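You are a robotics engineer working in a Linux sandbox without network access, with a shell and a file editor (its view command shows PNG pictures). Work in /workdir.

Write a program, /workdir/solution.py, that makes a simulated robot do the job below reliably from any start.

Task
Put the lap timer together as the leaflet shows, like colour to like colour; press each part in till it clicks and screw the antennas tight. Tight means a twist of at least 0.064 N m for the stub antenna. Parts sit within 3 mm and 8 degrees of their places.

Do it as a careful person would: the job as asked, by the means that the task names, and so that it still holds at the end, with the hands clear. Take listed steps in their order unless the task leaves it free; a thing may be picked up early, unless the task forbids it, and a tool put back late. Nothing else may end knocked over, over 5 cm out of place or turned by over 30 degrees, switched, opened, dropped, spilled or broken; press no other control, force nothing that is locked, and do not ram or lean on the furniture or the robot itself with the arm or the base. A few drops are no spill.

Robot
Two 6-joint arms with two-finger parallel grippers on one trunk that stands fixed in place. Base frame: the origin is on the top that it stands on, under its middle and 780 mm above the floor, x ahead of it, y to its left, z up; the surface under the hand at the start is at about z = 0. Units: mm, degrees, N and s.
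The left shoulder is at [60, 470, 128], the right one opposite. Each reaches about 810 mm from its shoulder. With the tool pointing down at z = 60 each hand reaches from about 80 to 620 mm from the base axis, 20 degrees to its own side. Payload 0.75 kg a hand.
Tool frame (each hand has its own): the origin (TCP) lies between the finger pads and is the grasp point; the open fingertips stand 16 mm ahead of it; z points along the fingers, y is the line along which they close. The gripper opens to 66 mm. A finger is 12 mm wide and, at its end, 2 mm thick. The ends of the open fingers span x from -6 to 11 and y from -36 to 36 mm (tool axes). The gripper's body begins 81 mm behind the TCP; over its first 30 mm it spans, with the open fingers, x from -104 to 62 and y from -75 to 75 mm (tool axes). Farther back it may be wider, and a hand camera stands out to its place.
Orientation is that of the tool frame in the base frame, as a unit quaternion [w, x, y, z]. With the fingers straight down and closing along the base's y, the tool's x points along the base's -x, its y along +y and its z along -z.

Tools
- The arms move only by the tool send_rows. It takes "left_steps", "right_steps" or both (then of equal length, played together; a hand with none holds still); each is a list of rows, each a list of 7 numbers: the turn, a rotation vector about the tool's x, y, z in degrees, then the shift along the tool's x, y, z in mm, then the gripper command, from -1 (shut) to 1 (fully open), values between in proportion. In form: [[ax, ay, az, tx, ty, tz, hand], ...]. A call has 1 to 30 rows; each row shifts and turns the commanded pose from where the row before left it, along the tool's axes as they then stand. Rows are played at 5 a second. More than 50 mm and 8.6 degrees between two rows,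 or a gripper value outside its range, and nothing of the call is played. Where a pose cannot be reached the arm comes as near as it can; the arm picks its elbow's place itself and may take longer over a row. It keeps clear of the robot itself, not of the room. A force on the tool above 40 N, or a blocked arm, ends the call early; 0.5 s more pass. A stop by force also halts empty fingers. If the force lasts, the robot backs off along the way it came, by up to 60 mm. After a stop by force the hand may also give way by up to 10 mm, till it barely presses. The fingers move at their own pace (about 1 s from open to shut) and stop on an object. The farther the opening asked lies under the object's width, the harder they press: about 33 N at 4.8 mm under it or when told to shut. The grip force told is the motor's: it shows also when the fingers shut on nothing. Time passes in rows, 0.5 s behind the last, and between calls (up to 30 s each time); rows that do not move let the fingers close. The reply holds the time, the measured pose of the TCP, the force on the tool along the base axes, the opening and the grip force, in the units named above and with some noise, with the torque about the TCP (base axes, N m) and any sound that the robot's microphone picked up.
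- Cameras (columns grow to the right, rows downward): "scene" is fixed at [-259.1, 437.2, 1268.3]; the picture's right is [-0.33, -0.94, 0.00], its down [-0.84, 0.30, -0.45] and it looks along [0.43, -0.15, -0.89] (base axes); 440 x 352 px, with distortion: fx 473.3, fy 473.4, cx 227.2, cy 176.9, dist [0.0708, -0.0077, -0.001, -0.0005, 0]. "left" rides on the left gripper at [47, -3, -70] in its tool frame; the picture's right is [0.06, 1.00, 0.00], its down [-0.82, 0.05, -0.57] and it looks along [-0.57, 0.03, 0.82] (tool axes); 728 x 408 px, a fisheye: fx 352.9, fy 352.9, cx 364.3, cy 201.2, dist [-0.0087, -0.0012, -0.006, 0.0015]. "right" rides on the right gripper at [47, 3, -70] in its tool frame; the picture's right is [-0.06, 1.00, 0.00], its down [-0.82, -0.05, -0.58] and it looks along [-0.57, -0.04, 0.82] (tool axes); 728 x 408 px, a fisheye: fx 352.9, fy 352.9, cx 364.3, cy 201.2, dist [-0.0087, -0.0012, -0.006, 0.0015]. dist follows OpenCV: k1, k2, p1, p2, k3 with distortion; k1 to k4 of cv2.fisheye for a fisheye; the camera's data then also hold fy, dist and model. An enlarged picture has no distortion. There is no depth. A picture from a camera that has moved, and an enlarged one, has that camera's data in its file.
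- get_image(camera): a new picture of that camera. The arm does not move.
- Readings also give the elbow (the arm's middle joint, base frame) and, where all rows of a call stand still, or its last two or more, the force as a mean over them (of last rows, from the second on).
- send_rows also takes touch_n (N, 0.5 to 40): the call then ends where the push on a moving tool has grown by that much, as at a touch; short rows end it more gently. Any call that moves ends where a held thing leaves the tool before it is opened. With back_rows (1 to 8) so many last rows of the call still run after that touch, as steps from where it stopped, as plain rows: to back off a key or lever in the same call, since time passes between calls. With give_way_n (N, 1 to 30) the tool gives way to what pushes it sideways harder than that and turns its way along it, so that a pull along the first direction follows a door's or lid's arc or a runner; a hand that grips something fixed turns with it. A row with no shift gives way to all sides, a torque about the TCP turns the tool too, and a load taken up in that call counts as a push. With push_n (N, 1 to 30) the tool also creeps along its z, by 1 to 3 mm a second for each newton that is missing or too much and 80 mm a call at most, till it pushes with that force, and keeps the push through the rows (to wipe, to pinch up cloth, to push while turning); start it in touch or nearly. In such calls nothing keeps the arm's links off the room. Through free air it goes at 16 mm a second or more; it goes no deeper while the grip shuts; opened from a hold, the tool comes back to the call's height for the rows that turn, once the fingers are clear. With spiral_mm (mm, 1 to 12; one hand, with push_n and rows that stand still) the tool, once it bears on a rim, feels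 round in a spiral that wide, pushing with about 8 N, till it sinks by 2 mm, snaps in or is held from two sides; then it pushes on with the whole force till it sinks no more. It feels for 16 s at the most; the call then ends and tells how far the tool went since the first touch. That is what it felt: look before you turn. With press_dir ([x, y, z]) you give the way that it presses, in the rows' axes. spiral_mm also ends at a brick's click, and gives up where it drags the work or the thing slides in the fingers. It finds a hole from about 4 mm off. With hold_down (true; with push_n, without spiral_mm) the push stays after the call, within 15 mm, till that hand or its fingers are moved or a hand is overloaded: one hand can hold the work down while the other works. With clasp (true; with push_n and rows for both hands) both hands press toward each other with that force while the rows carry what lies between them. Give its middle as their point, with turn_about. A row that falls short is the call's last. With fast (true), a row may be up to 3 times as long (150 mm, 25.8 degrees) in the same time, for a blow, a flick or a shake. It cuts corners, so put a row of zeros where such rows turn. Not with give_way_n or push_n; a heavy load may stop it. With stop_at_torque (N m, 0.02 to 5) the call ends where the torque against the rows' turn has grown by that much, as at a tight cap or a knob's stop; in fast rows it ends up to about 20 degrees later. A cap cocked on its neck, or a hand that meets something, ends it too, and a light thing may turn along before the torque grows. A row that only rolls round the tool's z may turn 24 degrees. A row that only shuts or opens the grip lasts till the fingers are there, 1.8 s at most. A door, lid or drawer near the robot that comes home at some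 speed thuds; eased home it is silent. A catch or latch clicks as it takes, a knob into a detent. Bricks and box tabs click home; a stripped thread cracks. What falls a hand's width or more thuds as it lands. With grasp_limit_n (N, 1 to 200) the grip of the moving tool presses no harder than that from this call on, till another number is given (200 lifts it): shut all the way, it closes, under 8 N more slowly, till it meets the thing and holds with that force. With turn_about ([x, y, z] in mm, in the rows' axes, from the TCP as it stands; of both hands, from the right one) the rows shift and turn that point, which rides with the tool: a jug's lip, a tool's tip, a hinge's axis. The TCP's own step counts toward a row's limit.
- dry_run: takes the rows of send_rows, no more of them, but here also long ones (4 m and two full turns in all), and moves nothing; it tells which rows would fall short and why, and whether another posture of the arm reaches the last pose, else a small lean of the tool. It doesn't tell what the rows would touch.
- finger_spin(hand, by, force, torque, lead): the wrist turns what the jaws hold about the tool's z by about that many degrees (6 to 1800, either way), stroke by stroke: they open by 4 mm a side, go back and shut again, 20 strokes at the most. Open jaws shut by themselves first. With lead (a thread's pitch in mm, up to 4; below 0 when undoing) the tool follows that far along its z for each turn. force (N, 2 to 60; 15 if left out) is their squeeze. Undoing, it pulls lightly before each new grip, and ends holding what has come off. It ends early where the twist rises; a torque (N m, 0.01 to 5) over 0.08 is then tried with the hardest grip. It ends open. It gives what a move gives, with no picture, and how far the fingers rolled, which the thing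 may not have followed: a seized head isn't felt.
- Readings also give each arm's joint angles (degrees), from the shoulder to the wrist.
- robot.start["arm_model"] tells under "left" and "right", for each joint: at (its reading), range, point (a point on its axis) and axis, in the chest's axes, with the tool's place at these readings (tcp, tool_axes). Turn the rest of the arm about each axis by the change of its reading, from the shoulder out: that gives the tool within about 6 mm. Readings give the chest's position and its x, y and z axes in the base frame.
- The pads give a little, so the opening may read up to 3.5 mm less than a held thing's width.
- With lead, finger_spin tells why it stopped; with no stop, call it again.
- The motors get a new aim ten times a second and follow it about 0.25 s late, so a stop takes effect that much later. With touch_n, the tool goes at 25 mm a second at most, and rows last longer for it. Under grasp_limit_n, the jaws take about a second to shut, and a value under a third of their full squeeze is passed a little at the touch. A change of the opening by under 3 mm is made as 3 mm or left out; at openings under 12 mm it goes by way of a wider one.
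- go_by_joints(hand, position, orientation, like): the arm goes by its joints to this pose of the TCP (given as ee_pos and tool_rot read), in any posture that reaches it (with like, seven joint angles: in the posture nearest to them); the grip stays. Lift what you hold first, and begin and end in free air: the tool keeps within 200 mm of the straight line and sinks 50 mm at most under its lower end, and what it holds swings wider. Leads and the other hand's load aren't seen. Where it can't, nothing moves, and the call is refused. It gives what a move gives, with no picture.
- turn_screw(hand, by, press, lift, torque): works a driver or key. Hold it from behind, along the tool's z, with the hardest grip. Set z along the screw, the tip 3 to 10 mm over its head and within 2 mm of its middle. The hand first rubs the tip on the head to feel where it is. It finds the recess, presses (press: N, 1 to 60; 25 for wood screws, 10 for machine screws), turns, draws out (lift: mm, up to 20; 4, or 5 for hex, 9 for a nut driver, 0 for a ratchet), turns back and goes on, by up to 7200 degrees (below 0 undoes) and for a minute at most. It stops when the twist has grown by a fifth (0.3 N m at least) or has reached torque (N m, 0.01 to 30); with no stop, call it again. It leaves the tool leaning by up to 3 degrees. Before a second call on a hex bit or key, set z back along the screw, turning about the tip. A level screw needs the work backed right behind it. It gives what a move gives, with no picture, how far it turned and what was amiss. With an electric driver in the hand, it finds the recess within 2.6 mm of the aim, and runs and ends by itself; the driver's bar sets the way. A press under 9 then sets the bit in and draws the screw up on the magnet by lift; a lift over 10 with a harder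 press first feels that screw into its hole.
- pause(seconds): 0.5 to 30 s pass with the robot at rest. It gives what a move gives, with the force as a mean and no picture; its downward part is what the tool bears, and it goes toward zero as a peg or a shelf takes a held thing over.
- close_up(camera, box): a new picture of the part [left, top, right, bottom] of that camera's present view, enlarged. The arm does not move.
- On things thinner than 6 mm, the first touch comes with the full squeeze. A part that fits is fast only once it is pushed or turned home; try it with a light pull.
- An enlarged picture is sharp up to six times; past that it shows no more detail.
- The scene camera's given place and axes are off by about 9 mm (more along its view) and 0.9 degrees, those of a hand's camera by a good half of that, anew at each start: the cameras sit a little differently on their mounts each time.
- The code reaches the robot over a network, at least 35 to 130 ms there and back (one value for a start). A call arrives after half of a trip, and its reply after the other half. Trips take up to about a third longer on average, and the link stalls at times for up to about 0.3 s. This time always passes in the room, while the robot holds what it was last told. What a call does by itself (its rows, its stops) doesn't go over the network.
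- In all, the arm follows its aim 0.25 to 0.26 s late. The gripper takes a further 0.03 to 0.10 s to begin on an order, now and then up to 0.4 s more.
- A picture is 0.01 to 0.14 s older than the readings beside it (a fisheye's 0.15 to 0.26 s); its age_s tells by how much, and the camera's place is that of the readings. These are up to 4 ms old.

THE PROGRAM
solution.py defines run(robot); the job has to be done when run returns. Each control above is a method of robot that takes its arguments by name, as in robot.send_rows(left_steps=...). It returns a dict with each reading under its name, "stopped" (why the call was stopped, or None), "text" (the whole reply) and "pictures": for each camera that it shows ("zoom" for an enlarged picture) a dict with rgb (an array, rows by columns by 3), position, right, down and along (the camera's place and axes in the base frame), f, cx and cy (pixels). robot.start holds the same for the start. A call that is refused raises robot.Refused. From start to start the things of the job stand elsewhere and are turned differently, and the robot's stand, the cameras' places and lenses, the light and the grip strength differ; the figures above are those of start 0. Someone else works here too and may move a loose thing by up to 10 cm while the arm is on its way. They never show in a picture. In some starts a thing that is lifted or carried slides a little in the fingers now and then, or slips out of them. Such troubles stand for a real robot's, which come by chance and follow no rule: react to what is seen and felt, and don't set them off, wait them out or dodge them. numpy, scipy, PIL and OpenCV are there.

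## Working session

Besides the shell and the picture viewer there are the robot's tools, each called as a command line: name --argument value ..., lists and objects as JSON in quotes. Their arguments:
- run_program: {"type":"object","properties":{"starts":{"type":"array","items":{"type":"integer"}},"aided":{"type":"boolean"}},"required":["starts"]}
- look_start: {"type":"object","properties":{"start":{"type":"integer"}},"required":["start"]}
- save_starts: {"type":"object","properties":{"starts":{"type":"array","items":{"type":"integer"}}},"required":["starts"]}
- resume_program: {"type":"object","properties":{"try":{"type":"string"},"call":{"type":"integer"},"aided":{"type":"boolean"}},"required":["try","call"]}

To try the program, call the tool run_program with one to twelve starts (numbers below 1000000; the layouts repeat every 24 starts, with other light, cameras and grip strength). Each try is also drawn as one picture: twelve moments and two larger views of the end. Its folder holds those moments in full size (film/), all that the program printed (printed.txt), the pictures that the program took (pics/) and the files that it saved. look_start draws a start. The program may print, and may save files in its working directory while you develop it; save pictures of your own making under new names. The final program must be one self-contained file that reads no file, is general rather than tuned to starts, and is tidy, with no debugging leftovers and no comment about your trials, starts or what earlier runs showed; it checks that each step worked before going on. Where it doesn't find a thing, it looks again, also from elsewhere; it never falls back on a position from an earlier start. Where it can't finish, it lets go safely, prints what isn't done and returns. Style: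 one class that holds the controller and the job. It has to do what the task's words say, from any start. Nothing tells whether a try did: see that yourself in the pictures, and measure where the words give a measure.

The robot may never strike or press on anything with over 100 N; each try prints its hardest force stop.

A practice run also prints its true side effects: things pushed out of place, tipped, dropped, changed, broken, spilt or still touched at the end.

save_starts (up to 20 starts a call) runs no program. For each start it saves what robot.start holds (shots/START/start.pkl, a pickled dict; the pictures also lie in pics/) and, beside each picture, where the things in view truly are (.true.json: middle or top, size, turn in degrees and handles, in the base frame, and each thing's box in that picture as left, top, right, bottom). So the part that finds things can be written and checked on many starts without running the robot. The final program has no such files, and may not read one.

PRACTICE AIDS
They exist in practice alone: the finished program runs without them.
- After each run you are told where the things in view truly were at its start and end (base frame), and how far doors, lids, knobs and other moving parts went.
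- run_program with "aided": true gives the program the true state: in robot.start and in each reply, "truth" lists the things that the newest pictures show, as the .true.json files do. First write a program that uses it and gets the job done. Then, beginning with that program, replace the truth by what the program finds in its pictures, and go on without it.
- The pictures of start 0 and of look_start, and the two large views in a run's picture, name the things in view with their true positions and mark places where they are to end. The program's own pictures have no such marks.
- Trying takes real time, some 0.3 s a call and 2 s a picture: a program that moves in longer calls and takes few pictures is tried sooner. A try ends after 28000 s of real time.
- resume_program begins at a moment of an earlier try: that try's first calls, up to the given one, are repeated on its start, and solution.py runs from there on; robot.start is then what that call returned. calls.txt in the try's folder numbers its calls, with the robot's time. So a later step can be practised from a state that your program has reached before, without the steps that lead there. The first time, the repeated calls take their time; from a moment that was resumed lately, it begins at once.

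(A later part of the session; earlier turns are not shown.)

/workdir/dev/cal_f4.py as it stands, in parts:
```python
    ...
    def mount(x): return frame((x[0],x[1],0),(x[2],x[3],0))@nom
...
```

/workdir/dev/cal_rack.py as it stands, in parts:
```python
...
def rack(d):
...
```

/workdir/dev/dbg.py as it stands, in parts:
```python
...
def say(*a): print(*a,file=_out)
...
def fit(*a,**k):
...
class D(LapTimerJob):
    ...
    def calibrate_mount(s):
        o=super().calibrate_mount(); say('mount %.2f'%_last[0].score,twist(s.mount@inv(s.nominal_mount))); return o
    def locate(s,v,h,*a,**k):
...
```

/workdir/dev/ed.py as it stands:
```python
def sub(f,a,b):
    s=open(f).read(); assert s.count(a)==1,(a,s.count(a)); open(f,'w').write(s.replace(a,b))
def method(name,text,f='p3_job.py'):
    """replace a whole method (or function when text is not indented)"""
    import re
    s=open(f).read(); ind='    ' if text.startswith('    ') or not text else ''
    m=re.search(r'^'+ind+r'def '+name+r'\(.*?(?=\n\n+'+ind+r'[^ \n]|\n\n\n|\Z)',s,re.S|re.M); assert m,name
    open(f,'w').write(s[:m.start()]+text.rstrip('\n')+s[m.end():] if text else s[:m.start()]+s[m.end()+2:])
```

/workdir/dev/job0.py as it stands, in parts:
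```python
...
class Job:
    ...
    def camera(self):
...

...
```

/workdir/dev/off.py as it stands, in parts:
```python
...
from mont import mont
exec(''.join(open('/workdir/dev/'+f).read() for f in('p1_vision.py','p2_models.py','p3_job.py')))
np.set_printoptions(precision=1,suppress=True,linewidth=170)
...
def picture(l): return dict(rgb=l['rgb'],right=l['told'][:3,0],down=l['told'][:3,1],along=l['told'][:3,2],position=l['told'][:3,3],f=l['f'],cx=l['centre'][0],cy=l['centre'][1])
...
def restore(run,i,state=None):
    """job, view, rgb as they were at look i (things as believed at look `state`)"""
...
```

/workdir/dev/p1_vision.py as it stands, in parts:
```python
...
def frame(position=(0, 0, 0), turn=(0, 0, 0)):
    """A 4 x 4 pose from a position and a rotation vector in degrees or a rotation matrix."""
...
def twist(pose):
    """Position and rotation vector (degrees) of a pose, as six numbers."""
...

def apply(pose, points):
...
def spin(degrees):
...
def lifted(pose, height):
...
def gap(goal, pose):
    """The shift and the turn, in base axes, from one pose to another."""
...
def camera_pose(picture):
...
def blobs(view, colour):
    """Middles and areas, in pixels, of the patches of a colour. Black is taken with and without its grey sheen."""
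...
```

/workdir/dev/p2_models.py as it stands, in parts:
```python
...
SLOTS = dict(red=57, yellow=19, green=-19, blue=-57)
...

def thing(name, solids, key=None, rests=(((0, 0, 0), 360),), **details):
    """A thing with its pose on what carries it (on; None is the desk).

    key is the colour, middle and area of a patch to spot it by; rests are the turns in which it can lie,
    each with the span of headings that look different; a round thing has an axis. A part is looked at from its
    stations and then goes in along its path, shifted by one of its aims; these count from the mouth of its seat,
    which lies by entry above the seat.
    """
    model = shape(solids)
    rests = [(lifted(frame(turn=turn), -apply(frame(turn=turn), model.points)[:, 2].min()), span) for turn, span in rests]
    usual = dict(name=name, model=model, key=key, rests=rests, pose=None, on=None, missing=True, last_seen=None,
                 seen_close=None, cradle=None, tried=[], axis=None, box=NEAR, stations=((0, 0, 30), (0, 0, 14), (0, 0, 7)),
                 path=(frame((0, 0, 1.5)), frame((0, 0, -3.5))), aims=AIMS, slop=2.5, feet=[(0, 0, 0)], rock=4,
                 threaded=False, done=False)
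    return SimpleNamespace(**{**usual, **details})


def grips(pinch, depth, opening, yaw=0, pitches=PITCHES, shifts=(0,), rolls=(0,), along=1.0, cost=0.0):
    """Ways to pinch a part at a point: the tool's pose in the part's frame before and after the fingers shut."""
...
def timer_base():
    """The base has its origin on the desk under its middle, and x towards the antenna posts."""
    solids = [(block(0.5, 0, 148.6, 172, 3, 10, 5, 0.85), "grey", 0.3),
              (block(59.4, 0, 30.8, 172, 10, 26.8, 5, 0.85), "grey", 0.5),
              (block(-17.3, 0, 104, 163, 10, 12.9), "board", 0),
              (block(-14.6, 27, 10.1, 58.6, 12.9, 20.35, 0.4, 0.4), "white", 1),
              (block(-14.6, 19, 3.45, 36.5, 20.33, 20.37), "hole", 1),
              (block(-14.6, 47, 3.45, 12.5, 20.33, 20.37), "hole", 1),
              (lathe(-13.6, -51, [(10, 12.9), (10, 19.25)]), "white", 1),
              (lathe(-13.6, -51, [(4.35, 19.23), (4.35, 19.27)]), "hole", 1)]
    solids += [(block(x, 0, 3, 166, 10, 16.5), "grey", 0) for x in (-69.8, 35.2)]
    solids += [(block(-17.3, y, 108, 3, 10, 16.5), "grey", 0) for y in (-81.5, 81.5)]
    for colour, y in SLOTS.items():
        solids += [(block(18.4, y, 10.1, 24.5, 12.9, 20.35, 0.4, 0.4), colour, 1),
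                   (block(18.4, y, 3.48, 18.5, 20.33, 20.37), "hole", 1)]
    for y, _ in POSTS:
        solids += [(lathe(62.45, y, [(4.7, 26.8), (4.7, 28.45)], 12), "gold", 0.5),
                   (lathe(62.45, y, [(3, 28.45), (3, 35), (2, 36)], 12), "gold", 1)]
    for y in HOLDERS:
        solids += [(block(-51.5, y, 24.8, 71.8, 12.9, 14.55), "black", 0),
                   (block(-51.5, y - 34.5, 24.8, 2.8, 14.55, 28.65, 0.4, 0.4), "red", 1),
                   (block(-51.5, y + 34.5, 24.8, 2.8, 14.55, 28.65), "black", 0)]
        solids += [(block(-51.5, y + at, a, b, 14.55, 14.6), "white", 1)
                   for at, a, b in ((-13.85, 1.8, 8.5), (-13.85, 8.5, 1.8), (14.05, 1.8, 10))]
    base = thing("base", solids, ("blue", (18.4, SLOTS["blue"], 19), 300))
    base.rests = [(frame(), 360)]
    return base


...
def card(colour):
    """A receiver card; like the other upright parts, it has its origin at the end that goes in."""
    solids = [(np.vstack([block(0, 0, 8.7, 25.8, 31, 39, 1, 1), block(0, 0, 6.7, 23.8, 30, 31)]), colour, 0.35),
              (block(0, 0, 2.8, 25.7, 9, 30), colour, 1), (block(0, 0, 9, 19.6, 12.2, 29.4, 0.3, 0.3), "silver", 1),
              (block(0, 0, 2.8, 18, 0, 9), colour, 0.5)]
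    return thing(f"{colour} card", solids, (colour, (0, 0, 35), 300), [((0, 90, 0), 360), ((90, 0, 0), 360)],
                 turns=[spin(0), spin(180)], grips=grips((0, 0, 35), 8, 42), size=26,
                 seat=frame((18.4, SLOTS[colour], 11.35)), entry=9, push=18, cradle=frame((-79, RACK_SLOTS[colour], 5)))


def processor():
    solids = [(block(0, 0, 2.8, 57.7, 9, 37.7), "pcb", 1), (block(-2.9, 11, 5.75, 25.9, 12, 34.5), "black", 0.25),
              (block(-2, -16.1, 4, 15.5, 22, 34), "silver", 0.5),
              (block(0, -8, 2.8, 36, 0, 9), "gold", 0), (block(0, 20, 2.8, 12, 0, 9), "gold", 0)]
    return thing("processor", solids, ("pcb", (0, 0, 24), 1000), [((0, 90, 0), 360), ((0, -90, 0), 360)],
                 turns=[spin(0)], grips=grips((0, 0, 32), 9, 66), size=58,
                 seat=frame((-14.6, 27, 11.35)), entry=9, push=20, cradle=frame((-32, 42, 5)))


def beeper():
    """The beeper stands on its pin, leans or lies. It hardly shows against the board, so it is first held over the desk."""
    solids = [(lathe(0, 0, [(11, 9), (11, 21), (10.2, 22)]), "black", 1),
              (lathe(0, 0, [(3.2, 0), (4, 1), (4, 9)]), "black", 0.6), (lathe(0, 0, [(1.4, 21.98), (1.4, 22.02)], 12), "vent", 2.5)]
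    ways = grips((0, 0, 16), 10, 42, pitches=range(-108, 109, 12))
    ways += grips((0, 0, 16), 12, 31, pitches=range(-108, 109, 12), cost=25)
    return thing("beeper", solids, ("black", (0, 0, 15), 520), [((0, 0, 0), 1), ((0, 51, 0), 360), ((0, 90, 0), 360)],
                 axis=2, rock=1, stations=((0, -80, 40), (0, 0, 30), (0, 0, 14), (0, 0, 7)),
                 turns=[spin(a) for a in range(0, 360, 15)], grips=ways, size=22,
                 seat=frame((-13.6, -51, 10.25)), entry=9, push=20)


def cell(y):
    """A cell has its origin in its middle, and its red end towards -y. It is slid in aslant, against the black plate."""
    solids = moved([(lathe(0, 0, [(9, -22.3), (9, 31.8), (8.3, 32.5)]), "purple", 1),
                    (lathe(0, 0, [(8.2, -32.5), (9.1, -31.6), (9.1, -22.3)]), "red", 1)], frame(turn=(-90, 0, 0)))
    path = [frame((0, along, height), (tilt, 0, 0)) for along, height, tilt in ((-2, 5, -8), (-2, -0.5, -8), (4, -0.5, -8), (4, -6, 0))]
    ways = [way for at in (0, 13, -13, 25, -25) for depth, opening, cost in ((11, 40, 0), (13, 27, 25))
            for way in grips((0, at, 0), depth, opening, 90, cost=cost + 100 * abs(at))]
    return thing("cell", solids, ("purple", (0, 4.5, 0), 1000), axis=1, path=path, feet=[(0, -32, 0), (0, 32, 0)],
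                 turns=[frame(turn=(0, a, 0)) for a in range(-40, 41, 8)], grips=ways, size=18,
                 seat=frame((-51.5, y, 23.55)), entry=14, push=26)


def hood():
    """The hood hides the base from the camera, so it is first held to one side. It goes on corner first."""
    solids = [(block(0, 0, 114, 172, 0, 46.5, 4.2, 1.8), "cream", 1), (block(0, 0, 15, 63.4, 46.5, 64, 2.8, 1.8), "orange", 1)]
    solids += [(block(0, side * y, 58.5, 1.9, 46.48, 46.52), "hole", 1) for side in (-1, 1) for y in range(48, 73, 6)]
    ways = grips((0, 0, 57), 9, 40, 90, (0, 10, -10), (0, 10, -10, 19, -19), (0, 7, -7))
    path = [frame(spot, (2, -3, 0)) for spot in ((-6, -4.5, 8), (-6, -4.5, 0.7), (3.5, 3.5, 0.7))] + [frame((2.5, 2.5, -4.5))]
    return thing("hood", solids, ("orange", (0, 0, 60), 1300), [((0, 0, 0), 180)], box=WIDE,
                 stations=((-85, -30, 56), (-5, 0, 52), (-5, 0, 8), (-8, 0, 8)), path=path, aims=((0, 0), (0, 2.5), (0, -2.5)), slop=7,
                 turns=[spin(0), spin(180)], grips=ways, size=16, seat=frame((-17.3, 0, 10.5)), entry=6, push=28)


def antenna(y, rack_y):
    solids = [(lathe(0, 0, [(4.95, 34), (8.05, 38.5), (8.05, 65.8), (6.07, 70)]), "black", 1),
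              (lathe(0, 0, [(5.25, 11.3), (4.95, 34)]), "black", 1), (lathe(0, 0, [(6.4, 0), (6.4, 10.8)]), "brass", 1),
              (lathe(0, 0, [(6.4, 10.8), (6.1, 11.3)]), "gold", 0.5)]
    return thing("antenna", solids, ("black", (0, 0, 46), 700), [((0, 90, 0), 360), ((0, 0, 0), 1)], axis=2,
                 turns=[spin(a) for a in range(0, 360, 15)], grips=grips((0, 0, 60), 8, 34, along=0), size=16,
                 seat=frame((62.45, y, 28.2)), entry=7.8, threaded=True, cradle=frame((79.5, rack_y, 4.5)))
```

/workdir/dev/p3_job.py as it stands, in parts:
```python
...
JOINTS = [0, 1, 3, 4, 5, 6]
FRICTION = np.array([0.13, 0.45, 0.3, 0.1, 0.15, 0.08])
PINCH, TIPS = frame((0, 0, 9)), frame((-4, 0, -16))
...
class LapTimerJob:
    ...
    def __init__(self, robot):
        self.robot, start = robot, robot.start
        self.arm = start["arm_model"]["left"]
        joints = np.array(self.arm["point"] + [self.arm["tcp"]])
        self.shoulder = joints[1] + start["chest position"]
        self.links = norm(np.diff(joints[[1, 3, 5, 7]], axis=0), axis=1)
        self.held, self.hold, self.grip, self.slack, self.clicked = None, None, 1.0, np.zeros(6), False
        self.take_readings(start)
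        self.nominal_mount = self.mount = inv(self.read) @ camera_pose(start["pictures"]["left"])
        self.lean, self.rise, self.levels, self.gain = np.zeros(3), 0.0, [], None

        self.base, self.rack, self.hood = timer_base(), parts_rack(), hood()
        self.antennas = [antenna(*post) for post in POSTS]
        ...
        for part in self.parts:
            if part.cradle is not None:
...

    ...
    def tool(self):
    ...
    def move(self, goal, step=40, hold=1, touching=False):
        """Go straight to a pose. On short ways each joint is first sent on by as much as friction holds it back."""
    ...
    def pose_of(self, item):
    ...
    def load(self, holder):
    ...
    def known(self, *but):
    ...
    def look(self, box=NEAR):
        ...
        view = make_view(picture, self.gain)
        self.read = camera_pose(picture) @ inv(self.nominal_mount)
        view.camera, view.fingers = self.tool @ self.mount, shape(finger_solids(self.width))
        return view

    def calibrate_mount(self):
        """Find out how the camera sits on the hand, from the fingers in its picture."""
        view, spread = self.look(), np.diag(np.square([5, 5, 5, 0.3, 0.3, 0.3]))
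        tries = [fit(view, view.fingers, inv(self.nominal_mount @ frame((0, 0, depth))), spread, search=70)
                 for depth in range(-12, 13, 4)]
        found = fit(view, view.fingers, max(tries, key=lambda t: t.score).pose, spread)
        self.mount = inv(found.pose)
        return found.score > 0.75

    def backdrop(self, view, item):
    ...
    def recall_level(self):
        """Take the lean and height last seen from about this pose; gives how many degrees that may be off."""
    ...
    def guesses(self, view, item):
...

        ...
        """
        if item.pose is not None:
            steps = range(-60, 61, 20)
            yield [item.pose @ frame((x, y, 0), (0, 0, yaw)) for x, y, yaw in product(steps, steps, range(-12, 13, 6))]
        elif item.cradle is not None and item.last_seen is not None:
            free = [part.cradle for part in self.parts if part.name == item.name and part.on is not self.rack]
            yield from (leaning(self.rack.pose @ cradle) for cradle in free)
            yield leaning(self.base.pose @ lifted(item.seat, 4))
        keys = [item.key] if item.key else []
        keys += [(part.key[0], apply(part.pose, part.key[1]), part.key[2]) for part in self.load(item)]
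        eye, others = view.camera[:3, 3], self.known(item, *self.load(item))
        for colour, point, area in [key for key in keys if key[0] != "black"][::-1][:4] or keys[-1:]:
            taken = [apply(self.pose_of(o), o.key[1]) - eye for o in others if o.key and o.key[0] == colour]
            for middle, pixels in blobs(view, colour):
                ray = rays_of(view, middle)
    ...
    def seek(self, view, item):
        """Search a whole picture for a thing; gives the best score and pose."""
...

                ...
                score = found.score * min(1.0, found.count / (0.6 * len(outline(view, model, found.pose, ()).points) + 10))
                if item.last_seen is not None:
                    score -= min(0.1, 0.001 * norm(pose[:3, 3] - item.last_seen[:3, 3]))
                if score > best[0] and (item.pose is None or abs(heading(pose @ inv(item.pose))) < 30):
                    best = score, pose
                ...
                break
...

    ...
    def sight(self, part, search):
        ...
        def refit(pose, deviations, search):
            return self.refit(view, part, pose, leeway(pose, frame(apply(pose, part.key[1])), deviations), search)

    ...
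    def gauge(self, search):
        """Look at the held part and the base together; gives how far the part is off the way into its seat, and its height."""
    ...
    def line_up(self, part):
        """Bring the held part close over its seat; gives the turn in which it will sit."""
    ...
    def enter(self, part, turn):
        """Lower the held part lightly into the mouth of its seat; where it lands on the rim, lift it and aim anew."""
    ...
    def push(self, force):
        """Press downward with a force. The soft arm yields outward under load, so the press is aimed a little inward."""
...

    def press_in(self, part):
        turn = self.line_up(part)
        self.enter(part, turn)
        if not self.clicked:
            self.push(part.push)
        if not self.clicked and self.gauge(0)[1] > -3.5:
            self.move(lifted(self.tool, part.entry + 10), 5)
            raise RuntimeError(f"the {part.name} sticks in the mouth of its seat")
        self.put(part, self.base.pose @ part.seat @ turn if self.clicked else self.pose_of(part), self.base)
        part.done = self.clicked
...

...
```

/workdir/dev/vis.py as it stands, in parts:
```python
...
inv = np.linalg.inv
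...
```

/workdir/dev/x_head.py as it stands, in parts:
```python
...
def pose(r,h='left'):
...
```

View /workdir/v/a.png

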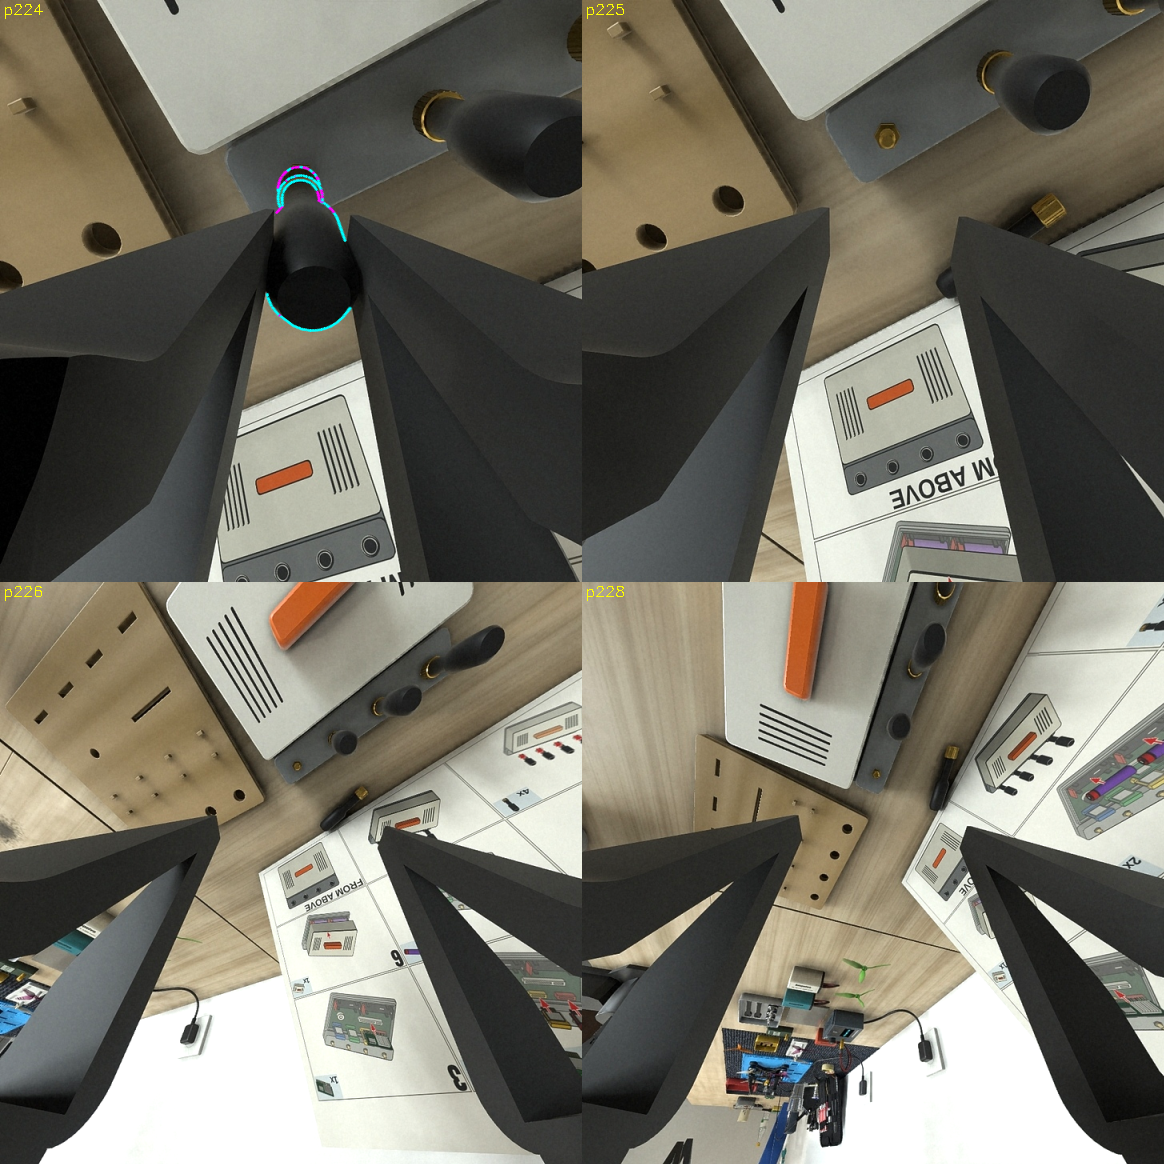

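```bash
cd /workdir/dev; cat > e.py <<'E'
from ed import *
P='p3_job.py'; M='p2_models.py'
sub(P,'self.nominal_mount = self.mount = inv','self.mount = inv')
sub(P,'        self.read = camera_pose(picture) @ inv(self.nominal_mount)\n','')
method('calibrate_mount','''    def calibrate_mount(self):
        """Find out how the camera sits on the hand, from the fingers in its picture."""
        view, spread = self.look(), np.diag(np.square([5, 5, 5, 0.3, 0.3, 0.3]))
        tries = [fit(view, view.fingers, inv(self.mount @ frame((0, 0, depth))), spread, search=70) for depth in range(-12, 13, 4)]
        found = fit(view, view.fingers, max(tries, key=lambda t: t.score).pose, spread)
        if found.score > 0.5:
            self.mount = inv(found.pose)
        return found.score > 0.75
''')
sub('dbg.py',"o=super().calibrate_mount(); say('mount %.2f'%_last[0].score,twist(s.mount@inv(s.nominal_mount)))","m=s.mount; o=super().calibrate_mount(); say('mount %.2f'%_last[0].score,twist(s.mount@inv(m)))")
sub(P,'[0.13, 0.45, 0.3, 0.1, 0.15, 0.08]','[0.13, 0.55, 0.29, 0.09, 0.12, 0.07]')
# keys
sub(M,'def thing(name, solids, key=None,','def thing(name, solids, keys=(),')
sub(M,'    key is the colour, middle and area of a patch to spot it by;','    keys are the colour, middle and area of patches to spot it by;')
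sub(M,'key=key,','keys=list(keys),')
sub(M,'("blue", (18.4, SLOTS["blue"], 19), 300))','[("blue", (18.4, SLOTS["blue"], 19), 300)])')
sub(M,'(colour, (0, 0, 35), 300),','[(colour, (0, 0, 35), 300)],')
sub(M,'("pcb", (0, 0, 24), 1000),','[("pcb", (0, 0, 24), 1000)],')
sub(M,'("black", (0, 0, 15), 520),','[("black", (0, 0, 15), 520)],')
sub(M,'("purple", (0, 4.5, 0), 1000),','[("purple", (0, 4.5, 0), 1000)],')
sub(M,'("orange", (0, 0, 60), 1300),','[("orange", (0, 0, 60), 1300)],')
sub(M,'''    return thing("antenna", solids, ("black", (0, 0, 46), 700), [((0, 90, 0), 360), ((0, 0, 0), 1)], axis=2,
                 turns=[spin(a) for a in range(0, 360, 15)], grips=grips((0, 0, 60), 8, 34, along=0), size=16,
                 seat=frame((62.45, y, 28.2)), entry=7.8, threaded=True,''','''    keys = [("black", (0, 0, 46), 700), ("gold", (0, 0, 5.5), 110)]
    ways = grips((0, 0, 60), 8, 34, along=0) + grips((0, 0, 52), 11, 28, pitches=(60, -60, 75, -75, 90, -90), along=0)
    return thing("antenna", solids, keys, [((0, 88, 0), 360), ((0, 0, 0), 1)], axis=2,
                 turns=[spin(a) for a in range(0, 360, 15)], grips=ways, size=16,
                 seat=frame((62.45, y, 28.2)), entry=7.8, push=4, threaded=True,''')
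sub(P,'''        keys = [item.key] if item.key else []
        keys += [(part.key[0], apply(part.pose, part.key[1]), part.key[2]) for part in self.load(item)]
        eye, others = view.camera[:3, 3], self.known(item, *self.load(item))
        for colour, point, area in [key for key in keys if key[0] != "black"][::-1][:4] or keys[-1:]:
            taken = [apply(self.pose_of(o), o.key[1]) - eye for o in others if o.key and o.key[0] == colour]
''','''        loaded = [(colour, apply(part.pose, point), area) for part in self.load(item) for colour, point, area in part.keys[:1]]
        eye, others = view.camera[:3, 3], self.known(item, *self.load(item))
        for colour, point, area in ([key for key in loaded if key[0] != "black"][:-5:-1] or loaded[-1:]) + item.keys:
            taken = [apply(self.pose_of(o), key[1]) - eye for o in others for key in o.keys if key[0] == colour]
''')
sub(P,'frame(apply(pose, part.key[1]))','frame(apply(pose, part.keys[0][1]))')
sub(P,'''            steps = range(-60, 61, 20)
            yield [item.pose @ frame((x, y, 0), (0, 0, yaw)) for x, y, yaw in product(steps, steps, range(-12, 13, 6))]
''','''            for steps, yaws in ((range(-24, 25, 6), (0,)), (range(-60, 61, 20), range(-12, 13, 6))):
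                yield [item.pose @ frame((x, y, 0), (0, 0, yaw)) for x, y, yaw in product(steps, steps, yaws)]
''')
sub(P,'''                if item.last_seen is not None:
                    score -= min(0.1, 0.001 * norm(pose[:3, 3] - item.last_seen[:3, 3]))
''','''                if item.pose is not None:
                    score -= min(0.15, 0.004 * max(0.0, norm(gap(pose, item.pose)[:3]) - 18))
                elif item.last_seen is not None:
                    score -= min(0.1, 0.001 * norm(gap(pose, item.last_seen)[:3]))
''')
# shared insertion
sub(P,'''    def press_in(self, part):
        turn = self.line_up(part)
        self.enter(part, turn)
        if not self.clicked:
            self.push(part.push)
        if not self.clicked and self.gauge(0)[1] > -3.5:
            self.move(lifted(self.tool, part.entry + 10), 5)
            raise RuntimeError(f"the {part.name} sticks in the mouth of its seat")
''','''    def insert(self, part):
        """Put the held part into its seat, deep enough to let it go; gives the turn in which it sits."""
        turn = self.line_up(part)
        self.enter(part, turn)
        if not self.clicked:
            self.push(part.push)
        if not self.clicked and self.gauge(0)[1] > -3.3:
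            self.move(lifted(self.tool, part.entry + 10), 5)
            raise RuntimeError(f"the {part.name} sticks in the mouth of its seat")
        return turn

    def press_in(self, part):
        turn = self.insert(part)
''')
sub(P,'''        turn = self.line_up(part)
        self.enter(part, turn)
        self.push(4)
''','''        turn = self.insert(part)
''')
E
python3 e.py; cat > t.py <<'E'
from off import *
R='042_start29'
j,v,rgb=restore(R,128); j.recall_level(); t=time.time(); s,p=j.seek(v,j.rack); print(s,twist(p),time.time()-t)
j,v,rgb=restore(R,218); j.recall_level(); t=time.time(); s,p=j.seek(v,j.rack); print(s,twist(p),time.time()-t)
for i in (226,227,228,229,231,232,233):
    j,v,rgb=restore(R,i); j2,_,_=restore(R,i+1); j.lean,j.rise=j2.lean,j2.rise; j.base.pose=j2.base.pose; j.rack.pose=j2.rack.pose; v.camera=j.tool@j.mount
    a=j.parts[-1]; t=time.time(); s,p=j.seek(v,a); print(i,'%.2f'%s,None if p is None else (twist(p),apply(p,(0,0,35))),'%.1f'%(time.time()-t),[(m.round(),a) for m,a in blobs(v,'gold') if a>60])
E
python3 t.py
```

```text
0.7659353948800274 [322.7  75.3  -0.7   0.8  -0.1  -2.2] 1.6819219589233398
0.41352669514096035 [308.3  84.7  -6.2  -0.1  -3.9  -3.4] 4.699505805969238
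226 0.63 (array([471.6, 285.2,   7. ,  53.4,  74.2, -57. ]), array([482.6, 252. ,   9.1])) 0.7 [(array([452., 263.]), np.int32(163)), (array([  3., 493.]), np.int32(66)), (array([700., 553.]), np.int32(199))]
227 0.45 (array([506.5, 212.8,   5.8, -86.4,  53.3,  89.9]), array([490.8, 244. ,   7.2])) 0.7 [(array([370., 232.]), np.int32(61)), (array([368., 316.]), np.int32(132)), (array([292., 596.]), np.int32(67)), (array([228., 637.]), np.int32(126))]
228 0.59 (array([468.1, 284.6,   6.6,  53.7,  75.7, -55.7]), array([479.6, 251.6,   7.8])) 0.7 [(array([451.,  17.]), np.int32(84)), (array([462., 212.]), np.int32(232)), (array([231., 576.]), np.int32(476))]
229 0.49 (array([484.5, 292.3,   8.4,  64.1,  70.7, -65.9]), array([487.9, 257.5,   9.3])) 0.4 [(array([437., 369.]), np.int32(114)), (array([ 14., 538.]), np.int32(690)), (array([584., 669.]), np.int32(86))]
231 0.50 (array([483. , 208. ,   6.7, -74.3,  59.1,  81.8]), array([475.1, 242. ,  10. ])) 1.2 [(array([662., 203.]), np.int32(114)), (array([705., 241.]), np.int32(278)), (array([ 47., 501.]), np.int32(722)), (array([218., 538.]), np.int32(62))]
232 0.53 (array([462.8, 288.2,   9.6,  56.9,  71.9, -60.5]), array([471. , 254.3,  11.9])) 0.5 [(array([723.,  50.]), np.int32(112))]
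233 0.63 (array([467.4, 287.3,   7.3,  53.8,  74. , -57.7]), array([478. , 254. ,   9.5])) 0.6 [(array([555., 122.]), np.int32(67)), (array([378., 241.]), np.int32(69)), (array([463., 275.]), np.int32(184))]
```

```bash
cd /workdir/dev && cat p1_vision.py
```

```text
"""Puts the lap timer together with the left arm, guided by its hand camera.

Every thing is described by a few convex solids. Their outlines are fitted to the edges in the hand camera's
pictures, which gives the fingers, the part and its place in one and the same picture, whatever the arm's own errors.
"""
from functools import lru_cache
from itertools import product
from types import SimpleNamespace

import cv2
import numpy as np
from numpy.linalg import inv, norm
from scipy.spatial import ConvexHull
from scipy.spatial.transform import Rotation

COLOURS = dict(red=(165, 40, 38), yellow=(195, 155, 35), green=(50, 130, 60), blue=(42, 72, 150),
               white=(190, 185, 180), grey=(105, 105, 106), board=(36, 48, 38), black=(30, 28, 27),
               hole=(22, 20, 18), gold=(165, 125, 50), wood=(140, 116, 88), rack=(122, 94, 58),
               silver=(165, 152, 138), pcb=(36, 92, 54), purple=(112, 55, 150), orange=(175, 72, 28),
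               cream=(160, 152, 142), brass=(85, 62, 25), vent=(8, 8, 8))
OPPONENT = np.array([[0.35, 0.35, 0.35], [0.71, -0.71, 0.0], [0.41, 0.41, -0.82]], np.float32)
NEAR, WIDE = [174, 0, 554, 380], [64, 0, 664, 408]
DOWN = np.diag([-1.0, 1.0, -1.0, 1.0])
UP = np.array([0.0, 0.0, 1.0])


# Geometry

def frame(position=(0, 0, 0), turn=(0, 0, 0)):
    """A 4 x 4 pose from a position and a rotation vector in degrees or a rotation matrix."""
    pose = np.eye(4)
    turn = np.asarray(turn, float)
    pose[:3, :3] = turn if turn.ndim == 2 else Rotation.from_rotvec(turn, degrees=True).as_matrix()
    pose[:3, 3] = position
    return pose


def twist(pose):
    """Position and rotation vector (degrees) of a pose, as six numbers."""
    return np.r_[pose[:3, 3], Rotation.from_matrix(pose[:3, :3]).as_rotvec(degrees=True)]


def apply(pose, points):
    return np.asarray(points, float) @ pose[:3, :3].T + pose[:3, 3]


def unit(vectors):
    return vectors / (norm(vectors, axis=-1, keepdims=True) + 1e-12)


def angle(first, second):
    return np.degrees(np.arccos(np.clip((unit(first) * unit(second)).sum(-1), -1, 1)))


def wrap(degrees):
    return (degrees + 180) % 360 - 180


def spin(degrees):
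    return frame(turn=(0, 0, degrees))


def lifted(pose, height):
    return frame((0, 0, height)) @ pose


def backed(pose, distance):
    return pose @ frame((0, 0, -distance))


def gap(goal, pose):
    """The shift and the turn, in base axes, from one pose to another."""
    return np.r_[goal[:3, 3] - pose[:3, 3], twist(goal @ inv(pose))[3:]]


def shifted(pose, change):
    """A pose after a shift and a turn about its own origin, both in base axes."""
    return frame(pose[:3, 3] + change[:3], (frame(turn=change[3:]) @ pose)[:3, :3])


def leaning(pose):
    """A pose, and the same leant to each side, as a part leans in a loose hole."""
    sides = [apply(spin(yaw), (1, 0, 0)) for yaw in range(0, 360, 30)]
    return [pose] + [shifted(pose, np.r_[0, 0, 0, lean * side]) for lean, pitch in ((11, 2), (22, 1)) for side in sides[::pitch]]


def plumb(axis):
    """The shortest turn, as a rotation vector in degrees, from straight up to an axis."""
    return unit(np.cross(UP, axis)) * angle(UP, axis)


def heading(pose):
    """The turn about the vertical that is left when a pose's z is set upright."""
    return twist(frame(turn=-plumb(pose[:3, 2])) @ pose)[5]


def leeway(pose, pivot, deviations):
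    """Covariance, in a pose's own axes, of shifts along and turns about the axes of a pivot pose."""
    pivot = inv(pose) @ pivot
    axes = pivot[:3, :3]
    lever = np.block([[axes, np.radians(np.cross(pivot[:3, 3], axes.T)).T], [np.zeros((3, 3)), axes]]) * deviations
    return lever @ lever.T


def block(x, y, size_x, size_y, bottom, top, corner=0.0, bevel=0.0):
    """Corner points of an upright box with rounded corners and a bevelled top."""
    angles = np.radians([0, 30, 60, 90] if corner > 2 else [0, 90] if corner else [45])
    levels = [(bottom, 0), (top - bevel, 0), (top, bevel)] if bevel else [(bottom, 0), (top, 0)]
    return np.array([(x + i * (size_x / 2 - corner - inset + corner * np.cos(a)),
                      y + j * (size_y / 2 - corner - inset + corner * np.sin(a)), z)
                     for z, inset in levels for i in (-1, 1) for j in (-1, 1) for a in angles])


def lathe(x, y, profile, sides=24):
    """Points of an upright round body, from (radius, height) pairs."""
    angles = np.arange(sides) * 2 * np.pi / sides
    return np.array([(x + r * np.cos(a), y + r * np.sin(a), z) for r, z in profile for a in angles])


def moved(solids, pose):
    return [(apply(pose, points), colour, weight) for points, colour, weight in solids]


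def shape(solids):
    """Edges and planes of convex solids, each given as (points, colour, weight of its outline in a fit)."""
    ends, normals, owner, planes, first, count = [], [], [], [], [], 0
    for index, (points, _, _) in enumerate(solids):
        hull = ConvexHull(points)
        faces = hull.equations
        for face, (corners, neighbours) in enumerate(zip(hull.simplices, hull.neighbors)):
            for k, other in enumerate(neighbours):
                if other > face and faces[face, :3] @ faces[other, :3] < 0.9999:
                    ends.append((count + corners[k - 1], count + corners[k - 2]))
                    normals.append((faces[face, :3], faces[other, :3]))
                    owner.append(index)
        first.append(len(planes))
        planes.extend(np.unique(faces.round(5), axis=0))
        count += len(points)
    return SimpleNamespace(solids=solids, points=np.vstack([s[0] for s in solids]), ends=np.array(ends),
                           normals=np.array(normals), owner=np.array(owner), planes=np.array(planes, np.float32),
                           first=np.array(first), colours=np.array([COLOURS[s[1]] for s in solids], float),
                           weights=np.array([s[2] for s in solids], float))


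def skin(model):
    """Points along a model's edges and, wider apart, on its faces."""
    def thinned(points, pitch):
        return points[np.unique((points / pitch).round(), axis=0, return_index=True)[1]]

    edges = [np.linspace(a, b, 2 + int(norm(b - a) / 9)) for a, b in model.points[model.ends]]
    faces = [np.linspace(np.linspace(a, b, 14), np.linspace(a, c, 14), 14).reshape(-1, 3)
             for points, _, _ in model.solids for a, b, c in points[ConvexHull(points).simplices]]
    return np.vstack([thinned(np.vstack(edges), 2), thinned(np.vstack(faces), 14)])


def cast(model, pose, rays):
    """Distance to the first solid along each camera ray, and which solid that is."""
    back = inv(pose)
    slope = (rays @ back[:3, :3].T).astype(np.float32) @ model.planes[:, :3].T
    slope[np.abs(slope) < 1e-9] = 1e-9
    depth = -(model.planes[:, :3] @ back[:3, 3] + model.planes[:, 3]).astype(np.float32) / slope
    enter = np.maximum.reduceat(np.where(slope < 0, depth, -1e9), model.first, axis=1)
    leave = np.minimum.reduceat(np.where(slope > 0, depth, 1e9), model.first, axis=1)
    enter = np.where((enter < leave) & (enter > 0), enter, np.inf)
    return enter.min(1), enter.argmin(1)


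# Pictures

def camera_pose(picture):
    axes = Rotation.from_matrix(np.array([picture[k] for k in ("right", "down", "along")]).T).as_matrix()
    return frame(picture["position"], axes)


def white_balance(rgb):
    """The gain for each colour channel that gives the desk, the warmer of the bright areas, its usual colour."""
    pixels = rgb.reshape(-1, 3).astype(float)
    pixels = pixels[pixels.sum(1) > 0.7 * np.percentile(pixels.sum(1), 70)]
    warmth = np.clip((pixels[:, 0] - pixels[:, 2]) / pixels.sum(1) * 700 + 50, 0, 255).astype(np.uint8)
    return COLOURS["wood"] / np.median(pixels[warmth > cv2.threshold(warmth, 0, 1, cv2.THRESH_OTSU)[0]], axis=0)


def make_view(picture, gain):
    """An undistorted picture, ready for fitting."""
    rgb = cv2.GaussianBlur((picture["rgb"] * gain).astype(np.float32), (0, 0), 0.8)
    return SimpleNamespace(tones=rgb @ OPPONENT.T, hsv=cv2.cvtColor(rgb, cv2.COLOR_RGB2HSV), f=picture["f"],
                           centre=np.array([picture["cx"], picture["cy"]]), size=np.array(rgb.shape[1::-1]))


def project(view, points):
    return points[..., :2] / np.maximum(points[..., 2:], 1.0) * view.f + view.centre


def rays_of(view, pixels):
    flat = (np.asarray(pixels, float) - view.centre) / view.f
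    return unit(np.concatenate([flat, np.ones_like(flat[..., :1])], -1))


def sample(image, pixels, border=cv2.BORDER_REPLICATE):
    pixels = pixels.astype(np.float32)
    return cv2.remap(image, pixels[..., 0], pixels[..., 1], cv2.INTER_LINEAR, borderMode=border)


def blobs(view, colour):
    """Middles and areas, in pixels, of the patches of a colour. Black is taken with and without its grey sheen."""
    hue, saturation, value = cv2.split(view.hsv)
    if colour == "black":
        masks, way = [value < 52, (value < 52) | (value < 85) & (saturation < 0.27)], cv2.MORPH_OPEN
    else:
        wanted = cv2.cvtColor(np.float32([[COLOURS[colour]]]), cv2.COLOR_RGB2HSV)[0, 0, 0]
        width, least = (11, 0.58) if wanted < 70 else (26, 0.3)
        masks, way = [(np.abs(wrap(hue - wanted)) < width) & (saturation > least) & (value > 55)], cv2.MORPH_CLOSE
    patches = []
    for mask in masks:
        _, _, stats, middles = cv2.connectedComponentsWithStats(cv2.morphologyEx(mask.astype(np.uint8), way, np.ones((5, 5))))
        patches += [(middle, area) for middle, area in zip(middles[1:], stats[1:, cv2.CC_STAT_AREA])
                    if all(norm(middle - other) > 3 for other, _ in patches)]
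    return patches


def paleness(view):
    """A picture that is 1 on paper and paint, -1 on wood and 0 on anything dark."""
    _, saturation, value = cv2.split(view.hsv)
    return np.clip((0.27 - saturation) * 15, -1, 1) * (value > 60)


def outline(view, model, pose, others, count=500):
    """Visible points of a model's outlines, with their direction and the change of colour across them."""
    eye = inv(pose)[:3, 3]
    a, b = model.points[model.ends[:, 0]], model.points[model.ends[:, 1]]
    facing = np.einsum("eki,ei->ek", model.normals, eye - a) > 0
    pa, pb = apply(pose, a), apply(pose, b)
    ua, ub = project(view, pa), project(view, pb)
    keep = (facing[:, 0] != facing[:, 1]) & (model.weights[model.owner] > 0) & (pa[:, 2] > 15) & (pb[:, 2] > 15)
    keep &= (np.maximum(ua, ub) > 0).all(1) & (np.minimum(ua, ub) < view.size).all(1)
    length = np.where(keep, np.minimum(norm(ub - ua, axis=1), 800), 0)
    total = np.cumsum(length)
    marks = np.arange(1.0, total[-1], max(2.0, total[-1] / (2 * count)))
    edge = np.searchsorted(total, marks)
    part = ((total[edge] - marks) / length[edge])[:, None]
    points = a[edge] * (1 - part) + b[edge] * part
    pixels = project(view, apply(pose, points))
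    out = unit(ub - ua)[edge] @ np.array([[0, 1], [-1, 0]])
    towards = project(view, apply(pose, points + 0.1 * model.normals[edge].sum(1))) - pixels
    out *= np.sign((out * towards).sum(1))[:, None]
    inside = ((pixels > 3) & (pixels < view.size - 4)).all(1)
    edge, points, pixels, out = (v[inside] for v in (edge, points, pixels, out))
    rays = rays_of(view, np.vstack([pixels - 1.2 * out, pixels + 2.0 * out]))
    depth, solid = cast(model, pose, rays)
    colour = np.where(np.isfinite(depth)[:, None], model.colours[solid], COLOURS["wood"])
    own = np.where(np.isfinite(depth), solid, -1)
    for other, other_pose in others:
        other_depth, other_solid = cast(other, other_pose, rays)
        nearer = other_depth < depth
        depth[nearer], colour[nearer], own[nearer] = other_depth[nearer], other.colours[other_solid[nearer]], -1
    n, solid = len(edge), model.owner[edge]
    step = (colour[n:] - colour[:n]) @ OPPONENT.T
    seen = (own[:n] == solid) & (norm(step, axis=1) > 18) & (depth[n:] > norm(points - eye, axis=1) - 2.5)
    return SimpleNamespace(points=points[seen], out=out[seen], step=step[seen], solid=solid[seen], edge=edge[seen],
                           weight=model.weights[solid[seen]], light=(colour[n:] + colour[:n])[seen] @ OPPONENT[0] / 2)


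def response(change, step):
    """How well changes of colour agree with the expected steps: about 1 for a full match."""
    size = norm(step, axis=1)[:, None]
    along = np.einsum("nki,ni->nk", change, step) / size
    aside = np.sqrt(np.maximum((change ** 2).sum(2) - along ** 2, 0))
    return (along - 0.5 * aside) / (0.45 * size)


def match(view, marks, pixels, span):
    """For each outline point, the offset to the best edge within span pixels, and its strength."""
    offsets = np.arange(-span - 3, span + 4)
    profile = sample(view.tones, pixels[:, None] + offsets[:, None] * marks.out[:, None])
    shade = np.clip(marks.light / (profile[..., 0].mean(1) + 1), 1, 2)
    strength = shade[:, None] * response(profile[:, 4:] - profile[:, :-4], marks.step)
    left, mid, right = strength[:, :-2], strength[:, 1:-1], strength[:, 2:]
    peaks = np.where((mid >= left) & (mid > right), np.clip(mid, 0, 1.5), 0)
    best = (np.sqrt(peaks) * np.exp(-0.5 * (offsets[3:-3] / span) ** 2)).argmax(1)
    rows = np.arange(len(best))
    left, mid, right, peak = (v[rows, best] for v in (left, mid, right, peaks))
    fine = np.clip(0.5 * (left - right) / np.minimum(left - 2 * mid + right, -1e-6), -0.5, 0.5)
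    return offsets[3:-3][best] + fine, np.clip((peak - 0.15) / 0.35, 0, 1)


def best_shift(view, marks, pixels, span):
    """The shift in the picture that lays an outline best on the picture's edges."""
    stride = max(1, len(pixels) // 200)
    pixels, out, step = pixels[::stride], marks.out[::stride], marks.step[::stride]
    pitch = max(2.0, span / 20)
    line = np.arange(-span, span + 1, pitch)
    shifts = np.stack(np.meshgrid(line, line), -1).reshape(-1, 2)
    soft = cv2.GaussianBlur(view.tones, (0, 0), 0.5 * pitch)
    spots = pixels[:, None] + shifts
    change = sample(soft, spots + pitch * out[:, None]) - sample(soft, spots - pitch * out[:, None])
    score = marks.weight[::stride] @ np.clip(response(change, step), 0, 1)
    return shifts[(score * (1 - 0.1 * (shifts ** 2).sum(1) / span ** 2)).argmax()]


def slopes(view, pose, points):
    """Pixel motion of model points for a shift (mm) and a turn (degrees) in the model's own axes."""
    seen = apply(pose, points)
    lens = np.zeros((len(points), 2, 3))
    lens[:, 0, 0] = lens[:, 1, 1] = view.f / seen[:, 2]
    lens[:, :, 2] = -view.f * seen[:, :2] / seen[:, 2:] ** 2
    lens = lens @ pose[:3, :3]
    return np.concatenate([lens, np.radians(np.cross(points[:, None], lens))], 2)


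def fit(view, model, guess, spread, others=(), search=0, spans=(12, 8, 5, 3, 3, 3)):
    """Fit a model's pose in the camera to the picture's edges.

    spread is the covariance of the guess in the model's own axes, others are (model, pose) pairs that hide it or
    lie behind it, and search is how many pixels the guess may be off. The score is the matched share of the outline.
    """
    prior, pose = inv(spread), guess
    for turn, span in enumerate(((search,) if search else ()) + tuple(spans)):
        if turn < 3 or turn == len(spans) - 2:
            marks = outline(view, model, pose, others)
        if len(marks.points) < 15:
            return SimpleNamespace(pose=guess, score=0.0, count=0)
        pixels = project(view, apply(pose, marks.points))
        if search and turn == 0:
            offset = marks.out @ best_shift(view, marks, pixels, span)
            strength, span = np.ones(len(offset)), 1e3
        else:
            offset, strength = match(view, marks, pixels, span)
        goal = (pixels * marks.out).sum(1) + offset
        for _ in range(3):
            miss = goal - (project(view, apply(pose, marks.points)) * marks.out).sum(1)
            rows = np.einsum("ni,nij->nj", marks.out, slopes(view, pose, marks.points))
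            noise = 1.5 + 0.5 * min(span, 12)
            weight = marks.weight * strength / (1 + (miss / (0.3 * span)) ** 2) / noise ** 2
            change = np.linalg.solve(rows.T @ (rows * weight[:, None]) + prior,
                                     rows.T @ (weight * miss) - prior @ twist(inv(guess) @ pose))
            pose = pose @ frame(change[:3], change[3:])
    close = np.abs(miss) < 1 + 0.2 * view.f / apply(pose, marks.points)[:, 2]
    score = np.average(strength * close, weights=marks.weight)
    return SimpleNamespace(pose=pose, score=score, count=len(miss))


def merit(found):
    """Ranks fits of one thing: a good match counts, and so does a long visible outline."""
    return found.score * found.count ** 0.5
```

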